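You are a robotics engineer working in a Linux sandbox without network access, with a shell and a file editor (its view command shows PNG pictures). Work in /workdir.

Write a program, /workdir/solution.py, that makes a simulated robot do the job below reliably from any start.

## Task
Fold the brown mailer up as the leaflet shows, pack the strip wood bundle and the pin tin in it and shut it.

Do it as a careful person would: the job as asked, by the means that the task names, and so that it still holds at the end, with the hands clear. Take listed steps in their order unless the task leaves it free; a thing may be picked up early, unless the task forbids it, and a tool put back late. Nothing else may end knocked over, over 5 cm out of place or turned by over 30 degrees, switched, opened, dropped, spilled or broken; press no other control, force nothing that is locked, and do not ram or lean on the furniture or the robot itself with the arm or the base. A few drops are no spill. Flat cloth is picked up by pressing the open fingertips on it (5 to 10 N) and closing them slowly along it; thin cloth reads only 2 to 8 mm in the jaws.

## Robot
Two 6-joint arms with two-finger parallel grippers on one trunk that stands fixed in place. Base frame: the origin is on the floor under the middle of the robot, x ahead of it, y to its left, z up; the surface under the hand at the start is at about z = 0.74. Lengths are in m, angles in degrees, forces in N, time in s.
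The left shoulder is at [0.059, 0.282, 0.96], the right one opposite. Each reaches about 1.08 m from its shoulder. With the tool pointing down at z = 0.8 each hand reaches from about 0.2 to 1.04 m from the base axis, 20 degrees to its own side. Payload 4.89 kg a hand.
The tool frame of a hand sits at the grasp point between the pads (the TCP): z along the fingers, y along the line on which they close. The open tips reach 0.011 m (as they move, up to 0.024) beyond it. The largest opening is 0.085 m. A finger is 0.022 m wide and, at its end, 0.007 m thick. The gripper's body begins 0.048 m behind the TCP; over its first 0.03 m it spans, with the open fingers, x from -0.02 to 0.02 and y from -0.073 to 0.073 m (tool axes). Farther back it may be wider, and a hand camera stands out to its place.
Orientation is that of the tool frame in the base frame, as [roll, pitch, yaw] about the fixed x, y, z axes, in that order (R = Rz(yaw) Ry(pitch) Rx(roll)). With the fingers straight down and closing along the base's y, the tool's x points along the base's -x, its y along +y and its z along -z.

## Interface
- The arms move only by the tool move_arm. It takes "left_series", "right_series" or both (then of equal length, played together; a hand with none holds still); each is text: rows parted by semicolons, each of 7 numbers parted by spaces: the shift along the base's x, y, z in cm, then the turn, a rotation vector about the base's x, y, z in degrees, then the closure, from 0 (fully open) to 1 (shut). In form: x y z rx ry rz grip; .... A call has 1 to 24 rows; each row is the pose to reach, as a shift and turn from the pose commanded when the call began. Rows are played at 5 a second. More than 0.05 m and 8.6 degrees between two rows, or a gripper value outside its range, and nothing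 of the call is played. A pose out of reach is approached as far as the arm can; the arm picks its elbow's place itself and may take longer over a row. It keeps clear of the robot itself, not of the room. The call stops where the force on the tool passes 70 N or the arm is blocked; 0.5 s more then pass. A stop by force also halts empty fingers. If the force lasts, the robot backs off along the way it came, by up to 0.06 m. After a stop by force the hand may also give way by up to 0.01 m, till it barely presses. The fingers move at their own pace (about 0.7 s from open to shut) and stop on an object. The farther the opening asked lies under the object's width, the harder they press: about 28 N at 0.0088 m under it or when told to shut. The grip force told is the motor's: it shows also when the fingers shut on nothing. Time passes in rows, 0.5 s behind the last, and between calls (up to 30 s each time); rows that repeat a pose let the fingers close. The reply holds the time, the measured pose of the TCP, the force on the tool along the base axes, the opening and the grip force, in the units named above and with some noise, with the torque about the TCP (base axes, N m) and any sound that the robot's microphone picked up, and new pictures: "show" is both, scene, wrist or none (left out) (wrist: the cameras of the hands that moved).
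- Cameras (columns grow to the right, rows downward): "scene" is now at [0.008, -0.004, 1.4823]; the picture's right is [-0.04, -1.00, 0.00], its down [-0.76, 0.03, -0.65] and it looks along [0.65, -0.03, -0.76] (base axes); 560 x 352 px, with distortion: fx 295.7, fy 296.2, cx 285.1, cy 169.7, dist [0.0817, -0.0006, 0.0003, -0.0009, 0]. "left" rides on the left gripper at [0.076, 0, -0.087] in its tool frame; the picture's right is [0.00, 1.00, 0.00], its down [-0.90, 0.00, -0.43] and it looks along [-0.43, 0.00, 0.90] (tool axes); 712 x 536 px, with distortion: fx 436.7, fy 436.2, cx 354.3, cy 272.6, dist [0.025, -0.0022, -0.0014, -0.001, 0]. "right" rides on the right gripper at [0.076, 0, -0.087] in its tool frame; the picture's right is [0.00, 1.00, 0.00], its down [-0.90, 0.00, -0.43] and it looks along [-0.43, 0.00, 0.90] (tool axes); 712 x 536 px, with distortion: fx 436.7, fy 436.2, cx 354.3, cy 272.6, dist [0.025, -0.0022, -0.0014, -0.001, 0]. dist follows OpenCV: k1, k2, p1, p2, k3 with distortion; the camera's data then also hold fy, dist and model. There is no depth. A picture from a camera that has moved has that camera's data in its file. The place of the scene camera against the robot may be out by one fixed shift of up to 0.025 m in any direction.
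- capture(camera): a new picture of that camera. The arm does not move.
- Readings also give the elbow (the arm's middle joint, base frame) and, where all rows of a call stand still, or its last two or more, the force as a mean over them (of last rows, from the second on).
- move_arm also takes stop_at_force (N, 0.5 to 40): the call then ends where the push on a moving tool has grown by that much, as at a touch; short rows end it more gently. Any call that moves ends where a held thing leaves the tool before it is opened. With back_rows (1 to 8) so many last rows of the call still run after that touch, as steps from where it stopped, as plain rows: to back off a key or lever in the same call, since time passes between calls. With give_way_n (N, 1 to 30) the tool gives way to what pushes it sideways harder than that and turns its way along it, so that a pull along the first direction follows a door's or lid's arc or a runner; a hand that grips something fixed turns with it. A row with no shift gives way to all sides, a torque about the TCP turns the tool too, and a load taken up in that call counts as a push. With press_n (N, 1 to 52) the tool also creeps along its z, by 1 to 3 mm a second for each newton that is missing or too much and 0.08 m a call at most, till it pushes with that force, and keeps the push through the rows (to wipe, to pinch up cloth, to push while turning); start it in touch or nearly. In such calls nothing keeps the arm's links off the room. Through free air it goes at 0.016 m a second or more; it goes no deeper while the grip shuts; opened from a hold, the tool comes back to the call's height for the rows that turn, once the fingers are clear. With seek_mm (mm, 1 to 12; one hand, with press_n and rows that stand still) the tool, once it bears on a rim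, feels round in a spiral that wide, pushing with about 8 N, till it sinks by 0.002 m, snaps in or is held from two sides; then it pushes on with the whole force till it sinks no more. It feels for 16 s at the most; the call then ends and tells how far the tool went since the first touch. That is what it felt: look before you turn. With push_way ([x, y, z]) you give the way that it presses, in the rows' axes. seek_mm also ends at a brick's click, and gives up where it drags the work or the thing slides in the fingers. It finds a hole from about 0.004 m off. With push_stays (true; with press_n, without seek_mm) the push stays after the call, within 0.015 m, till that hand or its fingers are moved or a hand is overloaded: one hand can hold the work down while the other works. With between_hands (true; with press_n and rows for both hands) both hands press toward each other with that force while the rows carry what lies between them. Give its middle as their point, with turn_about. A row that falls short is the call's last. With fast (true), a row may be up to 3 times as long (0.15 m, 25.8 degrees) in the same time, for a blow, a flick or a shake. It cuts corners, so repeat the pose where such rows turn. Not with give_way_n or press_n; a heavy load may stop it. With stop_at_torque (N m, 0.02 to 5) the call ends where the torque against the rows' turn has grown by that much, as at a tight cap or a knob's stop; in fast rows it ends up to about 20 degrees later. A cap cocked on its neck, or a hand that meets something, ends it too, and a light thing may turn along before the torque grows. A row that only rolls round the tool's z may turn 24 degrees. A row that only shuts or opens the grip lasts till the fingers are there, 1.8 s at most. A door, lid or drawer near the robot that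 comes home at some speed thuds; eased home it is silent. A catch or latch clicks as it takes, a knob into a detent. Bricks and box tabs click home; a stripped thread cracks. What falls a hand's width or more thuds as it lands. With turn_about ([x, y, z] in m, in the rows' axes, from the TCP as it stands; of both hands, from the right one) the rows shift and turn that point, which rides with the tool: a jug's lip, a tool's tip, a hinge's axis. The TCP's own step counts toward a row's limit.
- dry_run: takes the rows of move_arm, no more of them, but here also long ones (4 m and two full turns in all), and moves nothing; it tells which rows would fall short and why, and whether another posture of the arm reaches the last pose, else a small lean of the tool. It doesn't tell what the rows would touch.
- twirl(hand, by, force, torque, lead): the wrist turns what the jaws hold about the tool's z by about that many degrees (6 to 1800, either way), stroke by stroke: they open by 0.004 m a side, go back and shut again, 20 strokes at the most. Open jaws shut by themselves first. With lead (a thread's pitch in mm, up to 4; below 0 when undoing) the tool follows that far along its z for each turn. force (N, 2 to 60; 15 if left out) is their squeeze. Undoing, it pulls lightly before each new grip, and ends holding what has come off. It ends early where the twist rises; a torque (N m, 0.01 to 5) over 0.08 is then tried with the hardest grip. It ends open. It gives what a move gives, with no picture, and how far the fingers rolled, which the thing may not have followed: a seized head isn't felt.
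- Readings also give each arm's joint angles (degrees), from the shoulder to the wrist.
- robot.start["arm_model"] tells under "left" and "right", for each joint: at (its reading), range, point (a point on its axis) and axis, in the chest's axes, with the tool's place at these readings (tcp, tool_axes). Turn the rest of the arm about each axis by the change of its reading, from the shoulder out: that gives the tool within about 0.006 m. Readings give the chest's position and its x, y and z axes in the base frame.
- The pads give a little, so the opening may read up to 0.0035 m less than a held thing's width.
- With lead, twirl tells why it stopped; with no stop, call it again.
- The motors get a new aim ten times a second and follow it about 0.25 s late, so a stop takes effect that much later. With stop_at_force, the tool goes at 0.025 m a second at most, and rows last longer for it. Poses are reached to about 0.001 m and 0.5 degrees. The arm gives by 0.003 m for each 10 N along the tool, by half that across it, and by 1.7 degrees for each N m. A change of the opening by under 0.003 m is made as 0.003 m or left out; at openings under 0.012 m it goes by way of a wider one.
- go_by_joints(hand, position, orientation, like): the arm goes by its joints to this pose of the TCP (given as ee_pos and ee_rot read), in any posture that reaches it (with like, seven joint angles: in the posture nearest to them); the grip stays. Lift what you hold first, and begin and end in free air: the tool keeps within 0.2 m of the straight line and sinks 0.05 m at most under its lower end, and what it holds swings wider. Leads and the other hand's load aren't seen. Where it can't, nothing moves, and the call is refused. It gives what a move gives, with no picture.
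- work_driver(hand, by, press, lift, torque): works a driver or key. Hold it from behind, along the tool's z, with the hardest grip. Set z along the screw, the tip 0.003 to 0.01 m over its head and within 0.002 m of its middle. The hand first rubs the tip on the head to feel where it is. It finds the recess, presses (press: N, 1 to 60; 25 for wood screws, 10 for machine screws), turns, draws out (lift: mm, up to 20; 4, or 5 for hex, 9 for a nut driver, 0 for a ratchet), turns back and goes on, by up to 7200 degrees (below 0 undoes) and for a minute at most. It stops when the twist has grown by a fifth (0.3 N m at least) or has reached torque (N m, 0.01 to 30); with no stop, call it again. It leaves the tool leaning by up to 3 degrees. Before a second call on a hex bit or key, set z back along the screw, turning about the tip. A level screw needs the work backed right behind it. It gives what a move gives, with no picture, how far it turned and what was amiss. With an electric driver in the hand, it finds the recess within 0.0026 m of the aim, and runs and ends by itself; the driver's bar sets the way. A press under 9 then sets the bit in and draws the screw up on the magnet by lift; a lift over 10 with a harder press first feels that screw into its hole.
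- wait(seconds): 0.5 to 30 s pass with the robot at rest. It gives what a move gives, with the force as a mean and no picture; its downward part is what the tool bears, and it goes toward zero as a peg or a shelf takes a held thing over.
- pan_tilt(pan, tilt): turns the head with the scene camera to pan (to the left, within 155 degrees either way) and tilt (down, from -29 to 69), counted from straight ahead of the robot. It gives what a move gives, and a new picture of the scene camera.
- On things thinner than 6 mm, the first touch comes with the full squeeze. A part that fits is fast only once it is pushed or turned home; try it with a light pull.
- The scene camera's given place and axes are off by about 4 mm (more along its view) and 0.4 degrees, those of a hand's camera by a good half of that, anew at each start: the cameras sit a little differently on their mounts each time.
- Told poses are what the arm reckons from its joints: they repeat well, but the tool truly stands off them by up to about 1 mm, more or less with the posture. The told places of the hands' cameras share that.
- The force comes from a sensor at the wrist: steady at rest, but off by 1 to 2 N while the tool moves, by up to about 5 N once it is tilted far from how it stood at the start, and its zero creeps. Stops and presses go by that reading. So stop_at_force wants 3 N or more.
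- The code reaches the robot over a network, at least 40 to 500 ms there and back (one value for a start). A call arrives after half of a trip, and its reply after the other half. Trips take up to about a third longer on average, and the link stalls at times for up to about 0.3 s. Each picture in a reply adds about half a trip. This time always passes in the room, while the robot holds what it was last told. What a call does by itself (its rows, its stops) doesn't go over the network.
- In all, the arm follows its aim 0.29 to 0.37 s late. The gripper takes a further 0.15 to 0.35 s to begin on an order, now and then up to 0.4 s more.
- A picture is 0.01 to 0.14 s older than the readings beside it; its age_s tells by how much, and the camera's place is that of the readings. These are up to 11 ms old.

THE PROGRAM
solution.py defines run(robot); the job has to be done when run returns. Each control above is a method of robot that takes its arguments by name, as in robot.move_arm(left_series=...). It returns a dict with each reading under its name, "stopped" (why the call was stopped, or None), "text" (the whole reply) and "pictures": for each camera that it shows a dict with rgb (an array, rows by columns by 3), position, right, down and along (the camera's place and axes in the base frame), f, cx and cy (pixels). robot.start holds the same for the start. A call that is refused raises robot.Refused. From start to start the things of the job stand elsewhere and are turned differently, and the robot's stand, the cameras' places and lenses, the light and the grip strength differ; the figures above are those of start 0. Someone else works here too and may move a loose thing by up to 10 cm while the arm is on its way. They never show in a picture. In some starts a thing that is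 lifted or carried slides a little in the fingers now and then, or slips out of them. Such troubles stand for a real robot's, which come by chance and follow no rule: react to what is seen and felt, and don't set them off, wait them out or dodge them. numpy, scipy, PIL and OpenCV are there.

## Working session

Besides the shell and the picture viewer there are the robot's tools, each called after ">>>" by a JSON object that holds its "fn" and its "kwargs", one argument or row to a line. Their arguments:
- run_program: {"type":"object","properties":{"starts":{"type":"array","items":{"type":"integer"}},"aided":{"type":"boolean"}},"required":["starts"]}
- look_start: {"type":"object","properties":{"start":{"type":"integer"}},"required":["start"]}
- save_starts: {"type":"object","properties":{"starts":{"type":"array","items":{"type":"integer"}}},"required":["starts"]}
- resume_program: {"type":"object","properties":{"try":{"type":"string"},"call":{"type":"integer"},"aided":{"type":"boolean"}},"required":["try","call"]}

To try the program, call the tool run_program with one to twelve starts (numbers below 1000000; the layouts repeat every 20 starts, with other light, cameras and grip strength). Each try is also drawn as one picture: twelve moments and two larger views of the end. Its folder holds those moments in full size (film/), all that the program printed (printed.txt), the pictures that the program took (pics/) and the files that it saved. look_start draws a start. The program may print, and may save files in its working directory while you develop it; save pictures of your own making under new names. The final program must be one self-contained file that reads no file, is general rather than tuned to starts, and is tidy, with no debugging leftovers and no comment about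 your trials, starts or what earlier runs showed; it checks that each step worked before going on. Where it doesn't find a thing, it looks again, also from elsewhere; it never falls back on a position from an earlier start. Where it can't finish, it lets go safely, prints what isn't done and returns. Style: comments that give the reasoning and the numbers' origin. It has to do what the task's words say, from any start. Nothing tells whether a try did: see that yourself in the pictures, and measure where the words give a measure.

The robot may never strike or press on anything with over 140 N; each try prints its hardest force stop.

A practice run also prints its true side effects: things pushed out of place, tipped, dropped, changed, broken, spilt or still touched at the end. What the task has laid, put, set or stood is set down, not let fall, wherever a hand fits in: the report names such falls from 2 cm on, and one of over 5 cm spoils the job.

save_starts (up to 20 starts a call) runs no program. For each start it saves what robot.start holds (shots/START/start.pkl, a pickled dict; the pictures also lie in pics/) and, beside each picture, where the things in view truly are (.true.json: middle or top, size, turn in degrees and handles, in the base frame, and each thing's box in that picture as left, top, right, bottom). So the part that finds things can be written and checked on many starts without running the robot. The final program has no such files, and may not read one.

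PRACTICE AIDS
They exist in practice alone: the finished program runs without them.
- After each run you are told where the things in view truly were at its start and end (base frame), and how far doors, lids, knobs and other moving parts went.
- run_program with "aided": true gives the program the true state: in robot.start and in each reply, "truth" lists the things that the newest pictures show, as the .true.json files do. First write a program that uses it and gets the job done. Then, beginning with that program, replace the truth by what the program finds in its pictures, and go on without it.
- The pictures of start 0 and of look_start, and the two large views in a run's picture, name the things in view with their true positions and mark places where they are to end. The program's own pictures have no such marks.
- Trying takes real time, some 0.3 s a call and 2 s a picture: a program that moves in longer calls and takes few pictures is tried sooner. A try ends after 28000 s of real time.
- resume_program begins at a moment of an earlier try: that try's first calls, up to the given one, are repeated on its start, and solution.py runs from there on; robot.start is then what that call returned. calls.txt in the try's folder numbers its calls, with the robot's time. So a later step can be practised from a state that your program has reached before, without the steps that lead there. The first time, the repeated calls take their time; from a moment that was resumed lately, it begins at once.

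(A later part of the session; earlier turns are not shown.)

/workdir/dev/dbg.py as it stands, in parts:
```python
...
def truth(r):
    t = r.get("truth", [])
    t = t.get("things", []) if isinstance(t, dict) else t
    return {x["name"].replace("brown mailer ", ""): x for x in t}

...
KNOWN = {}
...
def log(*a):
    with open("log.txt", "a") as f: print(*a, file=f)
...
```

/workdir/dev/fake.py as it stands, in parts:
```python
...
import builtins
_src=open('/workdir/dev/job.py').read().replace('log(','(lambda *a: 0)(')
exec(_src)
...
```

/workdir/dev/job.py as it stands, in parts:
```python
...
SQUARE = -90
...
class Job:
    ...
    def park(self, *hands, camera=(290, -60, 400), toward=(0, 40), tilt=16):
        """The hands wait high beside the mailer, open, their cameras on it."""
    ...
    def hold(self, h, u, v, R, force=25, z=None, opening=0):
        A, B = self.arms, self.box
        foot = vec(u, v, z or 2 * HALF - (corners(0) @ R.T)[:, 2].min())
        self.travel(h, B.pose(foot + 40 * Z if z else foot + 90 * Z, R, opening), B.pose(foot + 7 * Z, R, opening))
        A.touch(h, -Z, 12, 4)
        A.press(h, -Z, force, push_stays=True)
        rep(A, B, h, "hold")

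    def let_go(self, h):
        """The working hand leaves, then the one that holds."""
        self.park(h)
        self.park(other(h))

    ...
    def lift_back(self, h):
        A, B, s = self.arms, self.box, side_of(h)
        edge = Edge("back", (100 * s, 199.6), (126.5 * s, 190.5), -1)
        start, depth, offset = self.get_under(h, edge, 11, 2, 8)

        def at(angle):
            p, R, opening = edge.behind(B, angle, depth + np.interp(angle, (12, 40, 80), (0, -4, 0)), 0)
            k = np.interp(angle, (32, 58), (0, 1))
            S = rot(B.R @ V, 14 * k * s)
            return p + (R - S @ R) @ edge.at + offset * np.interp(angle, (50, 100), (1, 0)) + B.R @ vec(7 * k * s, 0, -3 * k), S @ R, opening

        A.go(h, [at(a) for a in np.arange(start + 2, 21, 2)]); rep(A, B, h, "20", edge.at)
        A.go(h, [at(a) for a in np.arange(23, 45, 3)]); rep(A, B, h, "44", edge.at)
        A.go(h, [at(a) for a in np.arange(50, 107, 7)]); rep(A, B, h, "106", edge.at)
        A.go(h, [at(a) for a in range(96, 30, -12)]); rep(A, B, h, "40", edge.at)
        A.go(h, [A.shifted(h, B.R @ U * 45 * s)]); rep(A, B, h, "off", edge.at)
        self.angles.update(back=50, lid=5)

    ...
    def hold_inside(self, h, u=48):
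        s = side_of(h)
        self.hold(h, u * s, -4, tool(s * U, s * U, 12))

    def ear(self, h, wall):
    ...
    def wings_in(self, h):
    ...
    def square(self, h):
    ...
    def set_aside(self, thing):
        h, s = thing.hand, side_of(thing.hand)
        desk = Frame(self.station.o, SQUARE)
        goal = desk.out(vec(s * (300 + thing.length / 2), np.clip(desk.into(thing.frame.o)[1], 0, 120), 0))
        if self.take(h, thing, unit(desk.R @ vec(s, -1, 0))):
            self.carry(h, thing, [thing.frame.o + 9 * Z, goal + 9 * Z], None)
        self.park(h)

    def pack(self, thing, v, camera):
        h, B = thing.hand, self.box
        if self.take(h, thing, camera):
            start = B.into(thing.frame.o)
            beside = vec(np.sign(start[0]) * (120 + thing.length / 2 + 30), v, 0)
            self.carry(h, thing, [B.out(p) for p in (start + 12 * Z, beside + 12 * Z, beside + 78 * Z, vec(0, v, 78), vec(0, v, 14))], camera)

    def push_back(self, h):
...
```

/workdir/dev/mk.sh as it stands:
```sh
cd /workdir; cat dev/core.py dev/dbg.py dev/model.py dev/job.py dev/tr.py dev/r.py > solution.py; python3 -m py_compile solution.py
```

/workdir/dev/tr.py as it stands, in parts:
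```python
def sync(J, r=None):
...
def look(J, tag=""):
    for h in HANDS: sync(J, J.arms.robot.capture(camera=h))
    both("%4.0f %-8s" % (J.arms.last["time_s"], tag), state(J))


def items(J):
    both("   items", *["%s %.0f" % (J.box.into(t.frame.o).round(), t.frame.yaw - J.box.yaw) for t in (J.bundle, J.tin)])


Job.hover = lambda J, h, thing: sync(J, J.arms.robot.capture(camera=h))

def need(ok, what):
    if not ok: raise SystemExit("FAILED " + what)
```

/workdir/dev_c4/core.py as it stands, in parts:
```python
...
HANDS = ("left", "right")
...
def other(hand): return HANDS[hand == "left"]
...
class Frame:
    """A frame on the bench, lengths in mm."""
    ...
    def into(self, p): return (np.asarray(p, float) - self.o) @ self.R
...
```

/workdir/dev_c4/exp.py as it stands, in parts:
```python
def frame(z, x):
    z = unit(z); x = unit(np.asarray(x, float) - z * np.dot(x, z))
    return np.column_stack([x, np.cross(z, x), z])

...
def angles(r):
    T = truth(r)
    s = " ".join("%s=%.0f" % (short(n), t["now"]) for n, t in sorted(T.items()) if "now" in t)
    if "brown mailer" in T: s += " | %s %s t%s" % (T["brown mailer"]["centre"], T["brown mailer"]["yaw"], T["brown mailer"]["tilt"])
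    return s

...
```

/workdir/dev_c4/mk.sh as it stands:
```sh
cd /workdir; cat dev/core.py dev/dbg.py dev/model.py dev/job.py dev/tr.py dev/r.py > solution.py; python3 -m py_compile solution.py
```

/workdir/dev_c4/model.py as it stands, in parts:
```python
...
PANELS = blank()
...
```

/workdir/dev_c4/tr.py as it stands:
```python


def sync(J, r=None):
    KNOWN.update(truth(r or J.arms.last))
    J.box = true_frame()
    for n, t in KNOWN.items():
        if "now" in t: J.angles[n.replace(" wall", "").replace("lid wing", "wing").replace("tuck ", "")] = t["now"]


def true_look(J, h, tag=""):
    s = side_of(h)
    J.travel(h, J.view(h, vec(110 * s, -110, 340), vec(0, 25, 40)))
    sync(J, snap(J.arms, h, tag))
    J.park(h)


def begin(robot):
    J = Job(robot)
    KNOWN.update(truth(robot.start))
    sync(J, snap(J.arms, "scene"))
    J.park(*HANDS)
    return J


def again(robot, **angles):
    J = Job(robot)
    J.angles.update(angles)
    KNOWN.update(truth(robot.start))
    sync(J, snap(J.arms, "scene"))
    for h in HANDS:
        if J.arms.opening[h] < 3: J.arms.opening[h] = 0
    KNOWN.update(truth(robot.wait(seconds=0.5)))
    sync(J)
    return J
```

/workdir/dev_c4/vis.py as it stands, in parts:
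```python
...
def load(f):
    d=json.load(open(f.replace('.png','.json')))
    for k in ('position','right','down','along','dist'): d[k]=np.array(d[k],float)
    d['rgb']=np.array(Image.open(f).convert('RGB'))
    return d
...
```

View /workdir/runs/040_start0/film.png

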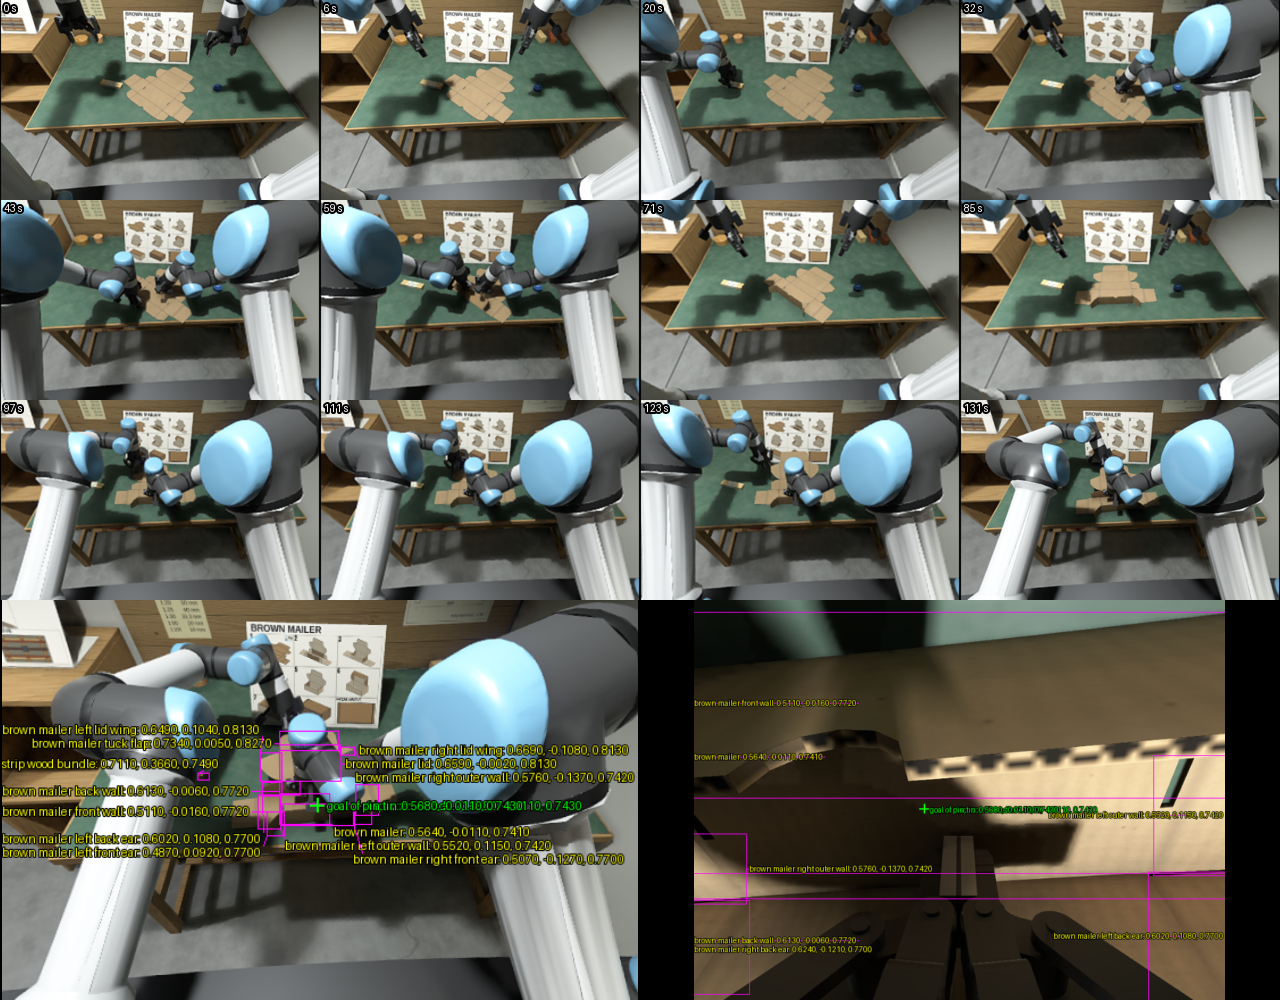

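```bash
cd /workdir && cat > dev/r.py <<'E'
def plan(J):
    a = J.angles

    def far(): return "left" if J.box.yaw < SQUARE else "right"
    def near(): return "right" if J.box.o[1] < 0 else "left"
    def two(h, hold, *work):
        def do():
            w = h() if callable(h) else h
            hold(other(w))
            for f in work: f(w)
            J.let_go(w)
        return do
    def inside(t):
        q = J.box.into(t.frame.o); return abs(q[0]) < 70 and abs(q[1]) < 45
    def clear(t):
        return a["front"] > 62 or min(np.linalg.norm((t.frame.o - F.o)[:2]) for F in (J.box, J.station)) - t.length / 2 > 280
    S = [("aside", lambda t=t: clear(t), lambda t=t: J.set_aside(t)) for t in (J.bundle, J.tin)]
    S += [("front", lambda: a["front"] > 62, two(far, lambda h: 0, J.front_wall)),
          ("square", lambda: abs(J.box.yaw - SQUARE) < 6 and np.linalg.norm(J.box.o - J.station.o) < 15, lambda: (J.square(other(far())), J.park(*HANDS))),
          ("liftback", lambda: a["back"] > 30, two(near, J.hold_for_back, J.lift_back)),
          ("back", lambda: a["back"] > 66, two(near, J.hold_for_back, J.back_wall))]
    S += [("ears", lambda h=h: min(a[h + " front ear"], a[h + " back ear"]) > 60, two(h, J.hold_inside, lambda w: J.ear(w, "front"), lambda w: J.ear(w, "back"))) for h in HANDS]
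    S += [("lift", lambda h=h: a[h + " outer"] > 20, two(h, J.hold_inside, J.lift_side)) for h in HANDS]
    S += [("roll", lambda h=h: a[h + " outer"] > 85 and a[h + " inner"] > 70, two(h, J.hold_ears if h == "left" else lambda o: J.hold_inside(o, 35), J.roll_side)) for h in HANDS]
    S += [("wing", lambda h=h: a[h + " wing"] > 60, two(h, lambda o: J.hold_inside(o, 35), J.wing)) for h in HANDS]
    S += [("bundle", lambda: inside(J.bundle), lambda: (J.pack(J.bundle, 4, -J.box.R @ U), J.park("left"))),
          ("push", lambda: J.box.into(J.bundle.frame.o)[1] > 25, lambda: (J.push_back("left"), J.park("left"))),
          ("tin", lambda: inside(J.tin), lambda: (J.pack(J.tin, -16, -J.box.R @ V), J.park("right"))),
          ("flap", lambda: a["flap"] > 40, two(near, J.hold_front, J.flap)),
          ("wings in", lambda: a["lid"] > 30, lambda: (J.wings_in(near()), J.park(*HANDS))),
          ("tuck", lambda: a["lid"] > 85, two(near, J.hold_side, J.tuck))]
    return S


def run(robot):
    J = Job(robot); a = J.angles
    a.update({n: 0 for n in PANELS})
    for h in HANDS:
        if J.arms.opening[h] < 3: J.arms.opening[h] = 0
    KNOWN.update(truth(robot.start)); sync(J, robot.capture(camera="scene"))
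    if robot.start["time_s"] < 1:
        J.park(*HANDS, camera=(150, -130, 420), toward=(150, 100), tilt=0); look(J, "front")
    J.park(*HANDS); look(J, "side")
    if a["left outer"] > 80: a.update({"left front ear": 90, "left back ear": 90, "left top": 90, "left inner": 90})
    if a["right outer"] > 80: a.update({"right front ear": 90, "right back ear": 90, "right top": 90, "right inner": 90})
    J.station = Frame((min(J.box.o[0], 610), np.clip(J.box.o[1], -120, 120), 740), SQUARE)
    for name, done, do in plan(J):
        if not done():
            do(); look(J, name)
            if name in ("aside", "bundle", "push", "tin", "tuck"): items(J)
            need(done(), name)
E
python3 - <<'E'
s=open('/workdir/dev/tr.py').read()
s=s.replace('''    for h in HANDS: sync(J, J.arms.robot.capture(camera=h))
''','''    keep = dict(J.angles)
    for n in list(KNOWN):
        if "now" in KNOWN[n]: del KNOWN[n]
    for h in ("scene",) + HANDS: sync(J, J.arms.robot.capture(camera=h))
''')
s=s.replace('Job.hover = lambda J, h, thing: sync(J, J.arms.robot.capture(camera=h))','Job.hover = lambda J, h, thing: J.arms.robot.capture(camera=h)')
open('/workdir/dev/tr.py','w').write(s)
s=open('/workdir/dev/job.py').read()
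s=s.replace('self.angles.update(back=50, lid=5)','self.angles.update(back=44, lid=1)')
open('/workdir/dev/job.py','w').write(s)
E
sh dev/mk.sh; grep -n capture runs/040_start10/calls.txt | tr '\n' ' '
```

```text
2:2 2.4 s capture 3:3 2.7 s capture 5:5 6.0 s capture 6:6 6.3 s capture 7:7 6.5 s capture 9:9 9.2 s capture 17:17 23.3 s capture 34:34 69.2 s capture 35:35 69.4 s capture 40:40 82.9 s capture 41:41 83.1 s capture 65:65 149.8 s capture 66:66 150.1 s capture 
```

>>> {"fn": "run_program", "kwargs": {
  "starts": [10,14],
  "aided": true
}}

```text
start 10: the program crashed; ended at 425 s after 177 calls; force stops 1, the hardest at 77 N; side effects: mailer is still touched; mailer right roll is still touched; mailer right inner is still touched; picture: runs/041_start10/film.png
truly, at the start (base frame, m): brown mailer middle [0.698, 0.056, 0.741], turned -131.0 degrees; strip wood bundle middle [0.669, 0.276, 0.749], turned -63.0 degrees; brown mailer inside top [0.701, 0.053, 0.743], turned -131.0 degrees; pin tin middle [0.712, -0.343, 0.749], turned -103.0 degrees; brown mailer right inner wall middle [0.571, -0.09, 0.741], turned to -0.0 degrees (shut 90.0, open 0.0); brown mailer right lid wing middle [0.751, -0.131, 0.741], turned to 0.0 degrees (shut 90.0, open 0.0); brown mailer right back ear middle [0.684, -0.084, 0.741], turned to 0.0 degrees (shut 90.0, open 0.0); brown mailer right wall top middle [0.593, -0.065, 0.741], turned to -0.0 degrees (shut 90.0, open 0.0); brown mailer left front ear middle [0.712, 0.196, 0.741], turned to -0.0 degrees (shut 90.0, open 0.0); brown mailer right outer wall middle [0.615, -0.04, 0.741], turned to -0.0 degrees (shut 90.0, open 0.0); brown mailer front wall middle [0.636, 0.109, 0.741], turned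 to 0.0 degrees (shut 90.0, open 0.0); brown mailer left outer wall middle [0.781, 0.152, 0.741], turned to -0.0 degrees (shut 90.0, open 0.0); brown mailer left wall top middle [0.803, 0.177, 0.741], turned to -0.0 degrees (shut 90.0, open 0.0); brown mailer right front ear middle [0.562, 0.022, 0.741], turned to -0.0 degrees (shut 90.0, open 0.0); brown mailer lid middle [0.821, -0.051, 0.741], turned to -0.0 degrees (shut 90.0, open 0.0); brown mailer left inner wall middle [0.825, 0.202, 0.741], turned to -0.0 degrees (shut 90.0, open 0.0)
truly, at the end (base frame, m): brown mailer middle [0.613, 0.055, 0.741], turned -90.0 degrees; strip wood bundle middle [0.67, 0.421, 0.749], turned -63.0 degrees; brown mailer inside top [0.617, 0.055, 0.743], turned -90.0 degrees; pin tin middle [0.712, -0.343, 0.749], turned -103.0 degrees; brown mailer right inner wall middle [0.613, -0.045, 0.838], turned to 5.3 degrees (shut 90.0, open 0.0); brown mailer right wall top middle [0.613, -0.051, 0.805], turned to 15.6 degrees (shut 90.0, open 0.0); brown mailer left inner wall middle [0.612, 0.144, 0.773], turned to 88.0 degrees (shut 90.0, open 0.0); brown mailer right outer wall middle [0.613, -0.046, 0.772], turned to 80.1 degrees (shut 90.0, open 0.0); brown mailer right front ear middle [0.585, -0.038, 0.77], turned to 88.8 degrees (shut 90.0, open 0.0); brown mailer left outer wall middle [0.612, 0.151, 0.772], turned to 89.6 degrees (shut 90.0, open 0.0); brown mailer right back ear middle [0.642, -0.038, 0.77], turned to 88.8 degrees (shut 90.0, open 0.0); brown mailer front wall middle [0.561, 0.055, 0.772], turned to 90.4 degrees (shut 90.0, open 0.0); brown mailer left wall top middle [0.612, 0.148, 0.802], turned to 91.3 degrees (shut 90.0, open 0.0); brown mailer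 back wall middle [0.664, 0.055, 0.772], turned to 90.6 degrees (shut 90.0, open 0.0); brown mailer right lid wing middle [0.693, -0.052, 0.843], turned to 0.2 degrees (shut 90.0, open 0.0); brown mailer lid middle [0.693, 0.055, 0.843], turned to -36.4 degrees (shut 90.0, open 0.0)
truly, parts that move: brown mailer right inner wall turns from 90 (shut) to 0 (open) degrees: -0 at the start, -0 to 10.5 on the way, 5.3 at the end; brown mailer right lid wing turns from 90 (shut) to 0 (open) degrees: 0 at the start, 0 to 0.2 on the way, 0.2 at the end; brown mailer right back ear turns from 90 (shut) to 0 (open) degrees: 0 at the start, -78.7 to 157.8 on the way, 88.8 at the end; brown mailer right wall top turns from 90 (shut) to 0 (open) degrees: -0 at the start, -0 to 15.6 on the way, 15.6 at the end; brown mailer left front ear turns from 90 (shut) to 0 (open) degrees: -0 at the start, -76.3 to 160 on the way, 89.4 at the end; brown mailer right outer wall turns from 90 (shut) to 0 (open) degrees: -0 at the start, -0 to 86.6 on the way, 80.1 at the end; brown mailer front wall turns from 90 (shut) to 0 (open) degrees: 0 at the start, 0 to 161.6 on the way, 90.4 at the end; brown mailer left outer wall turns from 90 (shut) to 0 (open) degrees: -0 at the start, -0 to 90.4 on the way, 89.6 at the end
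   2 front    698,56,-131 W0/-0 E-0/0/-0/0 L-0/-0/-0 R-0/-0/-0 G0/0 LF-0/0
   6 side     698,56,-131 W0/-0 E-0/0/-0/0 L-0/-0/-0 R-0/-0/-0 G0/0 LF-0/0
  25 aside    698,56,-131 W0/-0 E-0/0/-0/0 L-0/-0/-0 R-0/-0/-0 G0/0 LF-0/0
   items [-257. -261.    0.] 68 [292. 272.   0.] 28
STOP stopped in row 4 (left hand): the held thing left the tool; the commanded p
  73 front    699,56,-132 W88/0 E-39/0/-40/0 L0/-0/-0 R0/0/-0 G0/0 LF-0/0
  88 square   610,55,-90 W89/0 E-39/0/-40/0 L0/-0/-0 R0/0/-0 G0/0 LF-0/0
 134 liftback 611,56,-90 W89/44 E-39/0/-40/0 L0/-0/-0 R0/-0/-0 G1/0 LF1/0
 170 back     611,56,-90 W89/87 E-39/-39/-40/-39 L0/-0/-0 R0/0/-0 G1/0 LF-36/-0
 208 ears     611,56,-90 W89/87 E83/83/-40/-39 L0/-0/-0 R0/0/-0 G1/0 LF-36/-0
 249 ears     611,56,-90 W89/87 E83/83/82/85 L0/-0/-0 R0/0/-0 G1/0 LF-36/-0
 289 lift     611,56,-90 W89/87 E83/83/82/85 L40/1/1 R0/0/-0 G1/0 LF-36/-0
 331 lift     612,56,-90 W89/87 E83/83/82/85 L40/1/1 R40/1/1 G1/0 LF-36/-0
  TXT heard: click
 401 roll     613,54,-90 W90/90 E90/83/85/85 L90/91/88 R40/1/1 G1/0 LF-36/-0
FORCE STOP stopped in row 3 (right hand): the force on the tool passed its limit at 77 N (the reading

start 14: the program crashed; ended at 224 s after 103 calls; force stops 0; side effects: none; picture: runs/041_start14/film.png
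truly, at the start (base frame, m): brown mailer middle [0.428, -0.046, 0.741], turned -94.0 degrees; strip wood bundle middle [0.559, 0.225, 0.749], turned -21.0 degrees; brown mailer inside top [0.432, -0.046, 0.743], turned -94.0 degrees; pin tin middle [0.482, -0.398, 0.749], turned -116.0 degrees; brown mailer left back ear middle [0.516, 0.064, 0.741], turned to 0.0 degrees (shut 90.0, open 0.0); brown mailer left lid wing middle [0.597, 0.05, 0.741], turned to 0.0 degrees (shut 90.0, open 0.0); brown mailer left wall top middle [0.439, 0.114, 0.741], turned to -0.0 degrees (shut 90.0, open 0.0); brown mailer left inner wall middle [0.441, 0.147, 0.741], turned to -0.0 degrees (shut 90.0, open 0.0); brown mailer left outer wall middle [0.436, 0.081, 0.741], turned to -0.0 degrees (shut 90.0, open 0.0); brown mailer back wall middle [0.51, -0.051, 0.741], turned to -0.0 degrees (shut 90.0, open 0.0); brown mailer lid middle [0.59, -0.057, 0.741], turned to -0.0 degrees (shut 90.0, open 0.0); brown mailer left front ear middle [0.355, 0.075, 0.741], turned to -0.0 degrees (shut 90.0, open 0.0); brown mailer tuck flap middle [0.666, -0.062, 0.741], turned to -0.0 degrees (shut 90.0, open 0.0); brown mailer right inner wall middle [0.414, -0.239, 0.741], turned to -0.0 degrees (shut 90.0, open 0.0); brown mailer right lid wing middle [0.582, -0.163, 0.741], turned to 0.0 degrees (shut 90.0, open 0.0); brown mailer right back ear middle [0.5, -0.166, 0.741], turned to 0.0 degrees (shut 90.0, open 0.0)
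truly, at the end (base frame, m): brown mailer middle [0.431, -0.046, 0.741], turned -95.0 degrees; strip wood bundle middle [0.548, 0.319, 0.749], turned -21.0 degrees; brown mailer inside top [0.435, -0.046, 0.743], turned -95.0 degrees; pin tin middle [0.482, -0.398, 0.749], turned -116.0 degrees; brown mailer right lid wing middle [0.532, -0.162, 0.829], turned to 1.3 degrees (shut 90.0, open 0.0); brown mailer left lid wing middle [0.551, 0.05, 0.829], turned to 0.0 degrees (shut 90.0, open 0.0); brown mailer left front ear middle [0.405, 0.052, 0.774], turned to 82.9 degrees (shut 90.0, open 0.0); brown mailer right back ear middle [0.461, -0.145, 0.776], turned to 80.7 degrees (shut 90.0, open 0.0); brown mailer left back ear middle [0.479, 0.046, 0.776], turned to 82.2 degrees (shut 90.0, open 0.0); brown mailer right front ear middle [0.35, -0.149, 0.768], turned to -40.4 degrees (shut 90.0, open 0.0); brown mailer right inner wall middle [0.413, -0.238, 0.742], turned to -0.0 degrees (shut 90.0, open 0.0); brown mailer left inner wall middle [0.448, 0.147, 0.742], turned to -0.0 degrees (shut 90.0, open 0.0); brown mailer right wall top middle [0.416, -0.205, 0.742], turned to 0.0 degrees (shut 90.0, open 0.0); brown mailer left wall top middle [0.445, 0.114, 0.742], turned to -0.0 degrees (shut 90.0, open 0.0); brown mailer tuck flap middle [0.603, -0.061, 0.874], turned to 0.0 degrees (shut 90.0, open 0.0); brown mailer lid middle [0.541, -0.056, 0.829], turned to -35.1 degrees (shut 90.0, open 0.0)
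truly, parts that move: brown mailer left back ear turns from 90 (shut) to 0 (open) degrees: 0 at the start, -78.9 to 159.7 on the way, 82.2 at the end; brown mailer left lid wing turns from 90 (shut) to 0 (open) degrees: 0 at the start, 0 to 0 on the way, 0 at the end; brown mailer left wall top turns from 90 (shut) to 0 (open) degrees: -0 at the start, -0 to -0 on the way, -0 at the end; brown mailer left inner wall turns from 90 (shut) to 0 (open) degrees: -0 at the start, -0 to -0 on the way, -0 at the end; brown mailer left outer wall turns from 90 (shut) to 0 (open) degrees: -0 at the start, -0 to -0 on the way, 0 at the end; brown mailer back wall turns from 90 (shut) to 0 (open) degrees: -0 at the start, -0 to 161.6 on the way, 71.3 at the end; brown mailer lid turns from 90 (shut) to 0 (open) degrees: -0 at the start, -79 to 14.2 on the way, -35.1 at the end; brown mailer left front ear turns from 90 (shut) to 0 (open) degrees: -0 at the start, -77.5 to 159.9 on the way, 82.9 at the end
   3 front    428,-46,-94 W0/-0 E-0/0/-0/0 L-0/-0/-0 R-0/-0/-0 G0/0 LF-0/-0
   6 side     428,-46,-94 W0/-0 E-0/0/-0/0 L-0/-0/-0 R-0/-0/-0 G0/0 LF-0/-0
  24 aside    428,-46,-94 W0/-0 E-0/0/-0/0 L-0/-0/-0 R-0/-0/-0 G0/0 LF-0/-0
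   items [-372.   94.    0.] 73 [347.  78.   0.] -22
STOP stopped in row 4 (left hand): the held thing left the tool; the commanded p
  70 front    430,-46,-95 W90/-0 E-40/0/-40/0 L0/-0/-0 R0/0/-0 G0/0 LF-0/-0
 115 liftback 430,-46,-95 W90/44 E-40/0/-40/0 L0/-0/-0 R0/0/-0 G0/1 LF1/-0
 151 back     430,-46,-95 W90/87 E-40/-39/-40/-39 L0/-0/-0 R0/0/-0 G0/1 LF-35/0
 188 ears     430,-46,-95 W90/87 E83/82/-40/-39 L0/-0/-0 R0/0/-0 G0/1 LF-35/0
STOP out of reach
  TXT right hand out of reach, approached as far as the arm can: row 14 (row 14: the arm would meet the robot's body; short by 0.012 m and 0.0 degrees)
STOP out of reach
  TXT right hand out of reach, approached as far as the arm can: row 4 (row 4: the arm would meet the robot's body; short by 0.01 m and 0.0 degrees)
 223 ears     431,-46,-95 W90/87 E83/82/-40/81 L0/-0/-0 R0/0/-0 G0/1 LF-35/0
FAILED ears
```

```bash
cd /workdir; sed -n '/331 lift/,$p' runs/041_start10/log.txt | sed 's/ LFE=[-0-9]*//; s/ LBE=[-0-9]*//; s/ LLW=[-0-9]*//' | cut -c1-170; tail -4 runs/041_start10/calls.txt; python3 - <<'E'
import json,glob
for f in sorted(glob.glob('/workdir/runs/041_start10/pics/*.true.json'))[-3:]:
    print(f,[(t['name'][13:],t.get('now')) for t in json.load(open(f))['things']])
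E
python3 - <<'E'
from PIL import Image
import glob
fs=[x for x in sorted(glob.glob('/workdir/runs/041_start10/pics/*.png')) if 'scene' not in x]
fs=[fs[i] for i in (2,4,6,-6,-2,-1)]
W=Image.new('RGB',(3*712,2*536))
for i,f in enumerate(fs): W.paste(Image.open(f).convert('RGB'),((i%3)*712,(i//3)*536))
W.resize((1602,804),Image.LANCZOS).save('/workdir/tmp/a.png'); print([f[-14:] for f in fs])
E
```

```text
 331 lift     612,56,-90 W89/87 E83/83/82/85 L40/1/1 R40/1/1 G1/0 LF-36/-0
  338 on ears r 96.5 0.3 59.3 F -0.0 -0.5 0.6 BW=74 FW=79 LID=-36 RBE=85 RFE=82 RIW=1 ROW=40 RWT=1
  341 half    r 95.9 -0.6 55.7 F 0.5 -0.6 2.3 BW=77 FW=79 LID=-36 RBE=85 RFE=82 RIW=1 ROW=40 RWT=1
  363 shut    r 95.9 -0.6 49.4 F 0.6 -0.5 3.3 BW=87 FW=88 LID=-36 RBE=85 RFE=82 RIW=1 ROW=38 RWT=1
  365 held    r 95.9 -0.2 48.4 F 0.6 -0.6 6.8 BW=88 FW=89 LID=-36 RBE=85 RFE=82 RIW=1 ROW=33 RWT=1
  369 start   l -247.7 -6.1 64.3 F 0.1 -0.7 0.5 BW=89 FW=90 LIW=1 LOW=38 LWT=1 LID=-36 RBE=86 RFE=83 RIW=1 ROW=30 RWT=1
  374 up      l -104.1 -5.8 105.1 F -2.3 -0.7 1.2 LIW=13 LOW=90 LWT=26 RBE=87 RFE=84 RIW=1 ROW=30 RWT=1
  377 90      l -79.4 -5.8 66.9 F -1.2 -0.8 2.0 LIW=11 LOW=90 LWT=76 RBE=87 RFE=84 RIW=1 ROW=29 RWT=1
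  379 132     l -74.4 -6.0 29.8 F 0.5 -0.6 2.8 FW=91 LIW=31 LOW=90 LWT=98 RBE=87 RFE=84 RIW=1 ROW=29 RWT=1
  381 156     l -80.9 -5.5 13.1 F 0.6 -1.7 1.6 FW=91 LIW=56 LOW=90 LWT=98 RBE=87 RFE=84 RIW=1 ROW=29 RWT=1
  383 13      l -88.5 -5.3 12.4 F 5.0 -3.3 6.5 FW=91 LIW=97 LOW=89 LWT=74 RBE=87 RFE=85 RIW=1 ROW=28 RWT=1
  385 pinch   l -91.2 -4.8 12.5 F 3.1 0.6 5.7 FW=91 LIW=111 LOW=90 LWT=69 RBE=87 RFE=86 RIW=1 ROW=28 RWT=1
9.1 23.3
  TXT heard: click
  387 drag    l -90.9 -3.5 2.8 F -0.6 -8.7 46.7 FW=91 LIW=99 LOW=90 LWT=82 RBE=87 RFE=86 RIW=1 ROW=30 RWT=1
  392 touch   l -85.0 -6.1 64.8 F -0.5 0.0 1.9 LIW=97 LOW=90 LWT=82 RBE=87 RFE=86 RIW=1 ROW=30 RWT=1
  394 seated  l -84.5 -6.0 62.8 F -0.6 -1.9 10.8 LIW=88 LOW=90 LWT=91 RBE=87 RFE=86 RIW=1 ROW=30 RWT=1
 401 roll     613,54,-90 W90/90 E90/83/85/85 L90/91/88 R40/1/1 G1/0 LF-36/-0
  409 hold    l -34.6 -3.8 4.6 F -0.2 -6.7 24.2 BW=91 FW=91 LIW=88 LOW=90 LWT=91 LID=-36 RBE=85 RFE=85 ROW=30
  413 start   r 248.2 -6.2 64.9 F 0.4 0.1 0.0 BW=91 FW=91 LIW=88 LOW=90 LWT=91 LID=-36 RFE=85 RIW=1 RWT=1
  418 up      r 103.5 -6.9 107.0 F 0.9 -0.9 3.3 BW=91 FW=90 LIW=88 LOW=90 LWT=91 RFE=89 RIW=10 ROW=82 RWT=11
  421 90      r 79.3 -6.9 66.7 F 0.9 -0.3 0.0 BW=91 FW=90 LIW=88 LOW=90 LWT=91 RBE=89 RFE=89 RIW=4 ROW=78 RWT=14
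  424 132     r 74.7 -4.6 57.7 F 6.0 -10.3 59.2 BW=91 FW=90 LIW=88 LOW=90 LWT=91 RBE=89 RFE=89 RIW=2 ROW=85 RWT=14
174 418.5 s move_arm
175 421.3 s move_arm
176 423.6 s move_arm
177 424.8 s move_arm
['s/004_left.png', 's/008_left.png', 's/011_left.png', 's/156_left.png', 's/200_left.png', '/201_right.png']
```

View /workdir/tmp/a.png

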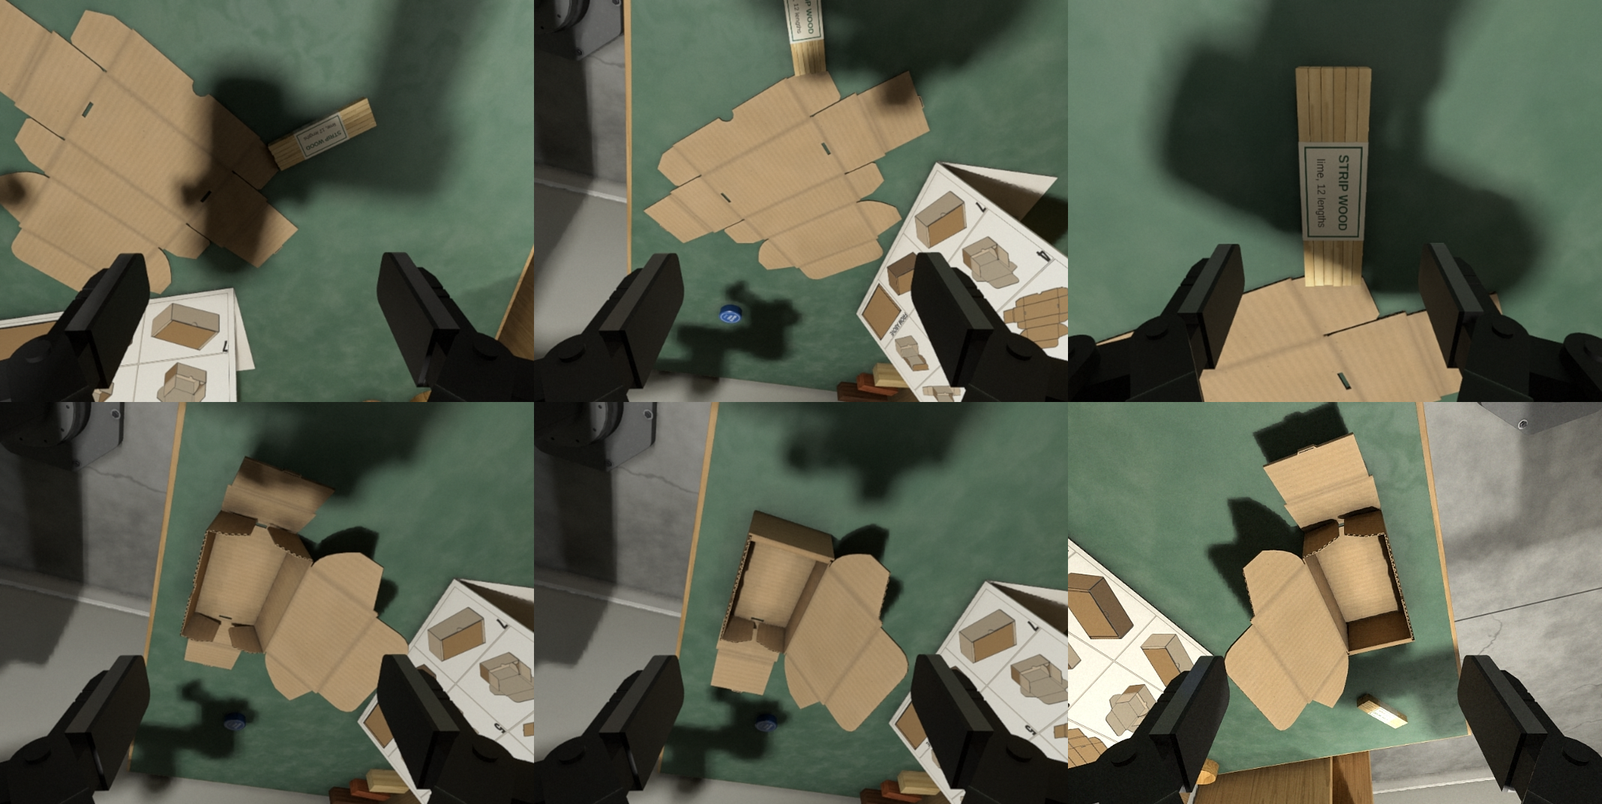

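```bash
cd /workdir
ls runs/041_start10/pics | head -8; ls runs/041_start10/pics/*.png | xargs -n1 basename | tr '\n' ' '; cat runs/041_start10/pics/008_left.json; python3 - <<'E'
import pickle,numpy as np,cv2,glob
from PIL import Image
s=pickle.load(open('/workdir/shots/0/start.pkl','rb')); print({k:(type(v).__name__ if k=='rgb' else v) for k,v in s['pictures']['left'].items()})
ims=[]
for f in ['shots/9/pics/000_scene.png','shots/6/pics/000_scene.png','shots/9/pics/000_left.png','runs/041_start10/pics/201_right.png','runs/041_start10/pics/004_left.png','shots/3/pics/000_left.png']:
    rgb=np.array(Image.open('/workdir/'+f).convert('RGB')).astype(np.float32)
    L=np.log(cv2.GaussianBlur(rgb,(0,0),.7)+6); S=np.log(cv2.blur(rgb,(9,9))+6)
    g=S[...,1]-(S[...,0]+S[...,2])/2; m=g>np.percentile(g,88); t=np.median(S[m],0)
    c=L[...,0]-L[...,2]-(t[0]-t[2]); x=L[...,0]-L[...,1]-(t[0]-t[1])
    print(f,np.exp(t).round()-6)
    row=[cv2.resize(a,(480,340)) for a in (rgb.astype(np.uint8),cv2.applyColorMap(np.clip((c+.2)*213,0,255).astype(np.uint8),cv2.COLORMAP_JET)[...,::-1],cv2.applyColorMap(np.clip((x+.2)*213,0,255).astype(np.uint8),cv2.COLORMAP_JET)[...,::-1])]
    ims.append(np.vstack(row))
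Image.fromarray(np.hstack(ims)).resize((2000,708)).save('/workdir/tmp/a.png')
E
```

```text
000_left.json
000_left.png
000_right.json
000_right.png
000_scene.json
000_scene.png
001_scene.json
001_scene.png
000_left.png 000_right.png 000_scene.png 001_scene.png 003_scene.png 004_left.png 005_right.png 007_scene.png 008_left.png 009_right.png 011_left.png 021_scene.png 022_left.png 023_right.png 048_scene.png 049_left.png 050_right.png 057_scene.png 058_left.png 059_right.png 084_scene.png 085_left.png 086_right.png 101_scene.png 102_left.png 103_right.png 118_scene.png 119_left.png 120_right.png 134_scene.png 135_left.png 136_right.png 155_scene.png 156_left.png 157_right.png 176_scene.png 177_left.png 178_right.png 199_scene.png 200_left.png 201_right.png {"position": [0.638, 0.3467, 1.1408], "right": [0.9451, 0.3268, 0.0004], "down": [0.245, -0.7092, 0.6611], "along": [0.2163, -0.6246, -0.7503], "f": 436.7, "cx": 354.3, "cy": 272.6, "fy": 436.2, "dist": [0.025, -0.0022, -0.0014, -0.001, 0], "model": "radial", "age_s": 0.02}{'position': array([0.5746, 0.2815, 1.1578]), 'right': array([-7.e-04,  1.e+00,  1.e-04]), 'down': array([9.022e-01, 7.000e-04, 4.314e-01]), 'along': array([ 4.314e-01,  5.000e-04, -9.022e-01]), 'f': 436.7, 'cx': 354.3, 'cy': 272.6, 'fy': 436.2, 'dist': array([ 0.025 , -0.0022, -0.0014, -0.001 ,  0.    ]), 'model': 'radial', 'age_s': 0.023, 'rgb': 'ndarray'}
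shots/9/pics/000_scene.png [84. 91. 66.]
shots/6/pics/000_scene.png [60. 80. 66.]
shots/9/pics/000_left.png [ 80. 102.  78.]
runs/041_start10/pics/201_right.png [ 96. 122.  97.]
runs/041_start10/pics/004_left.png [75. 97. 77.]
shots/3/pics/000_left.png [25. 33. 26.]
```

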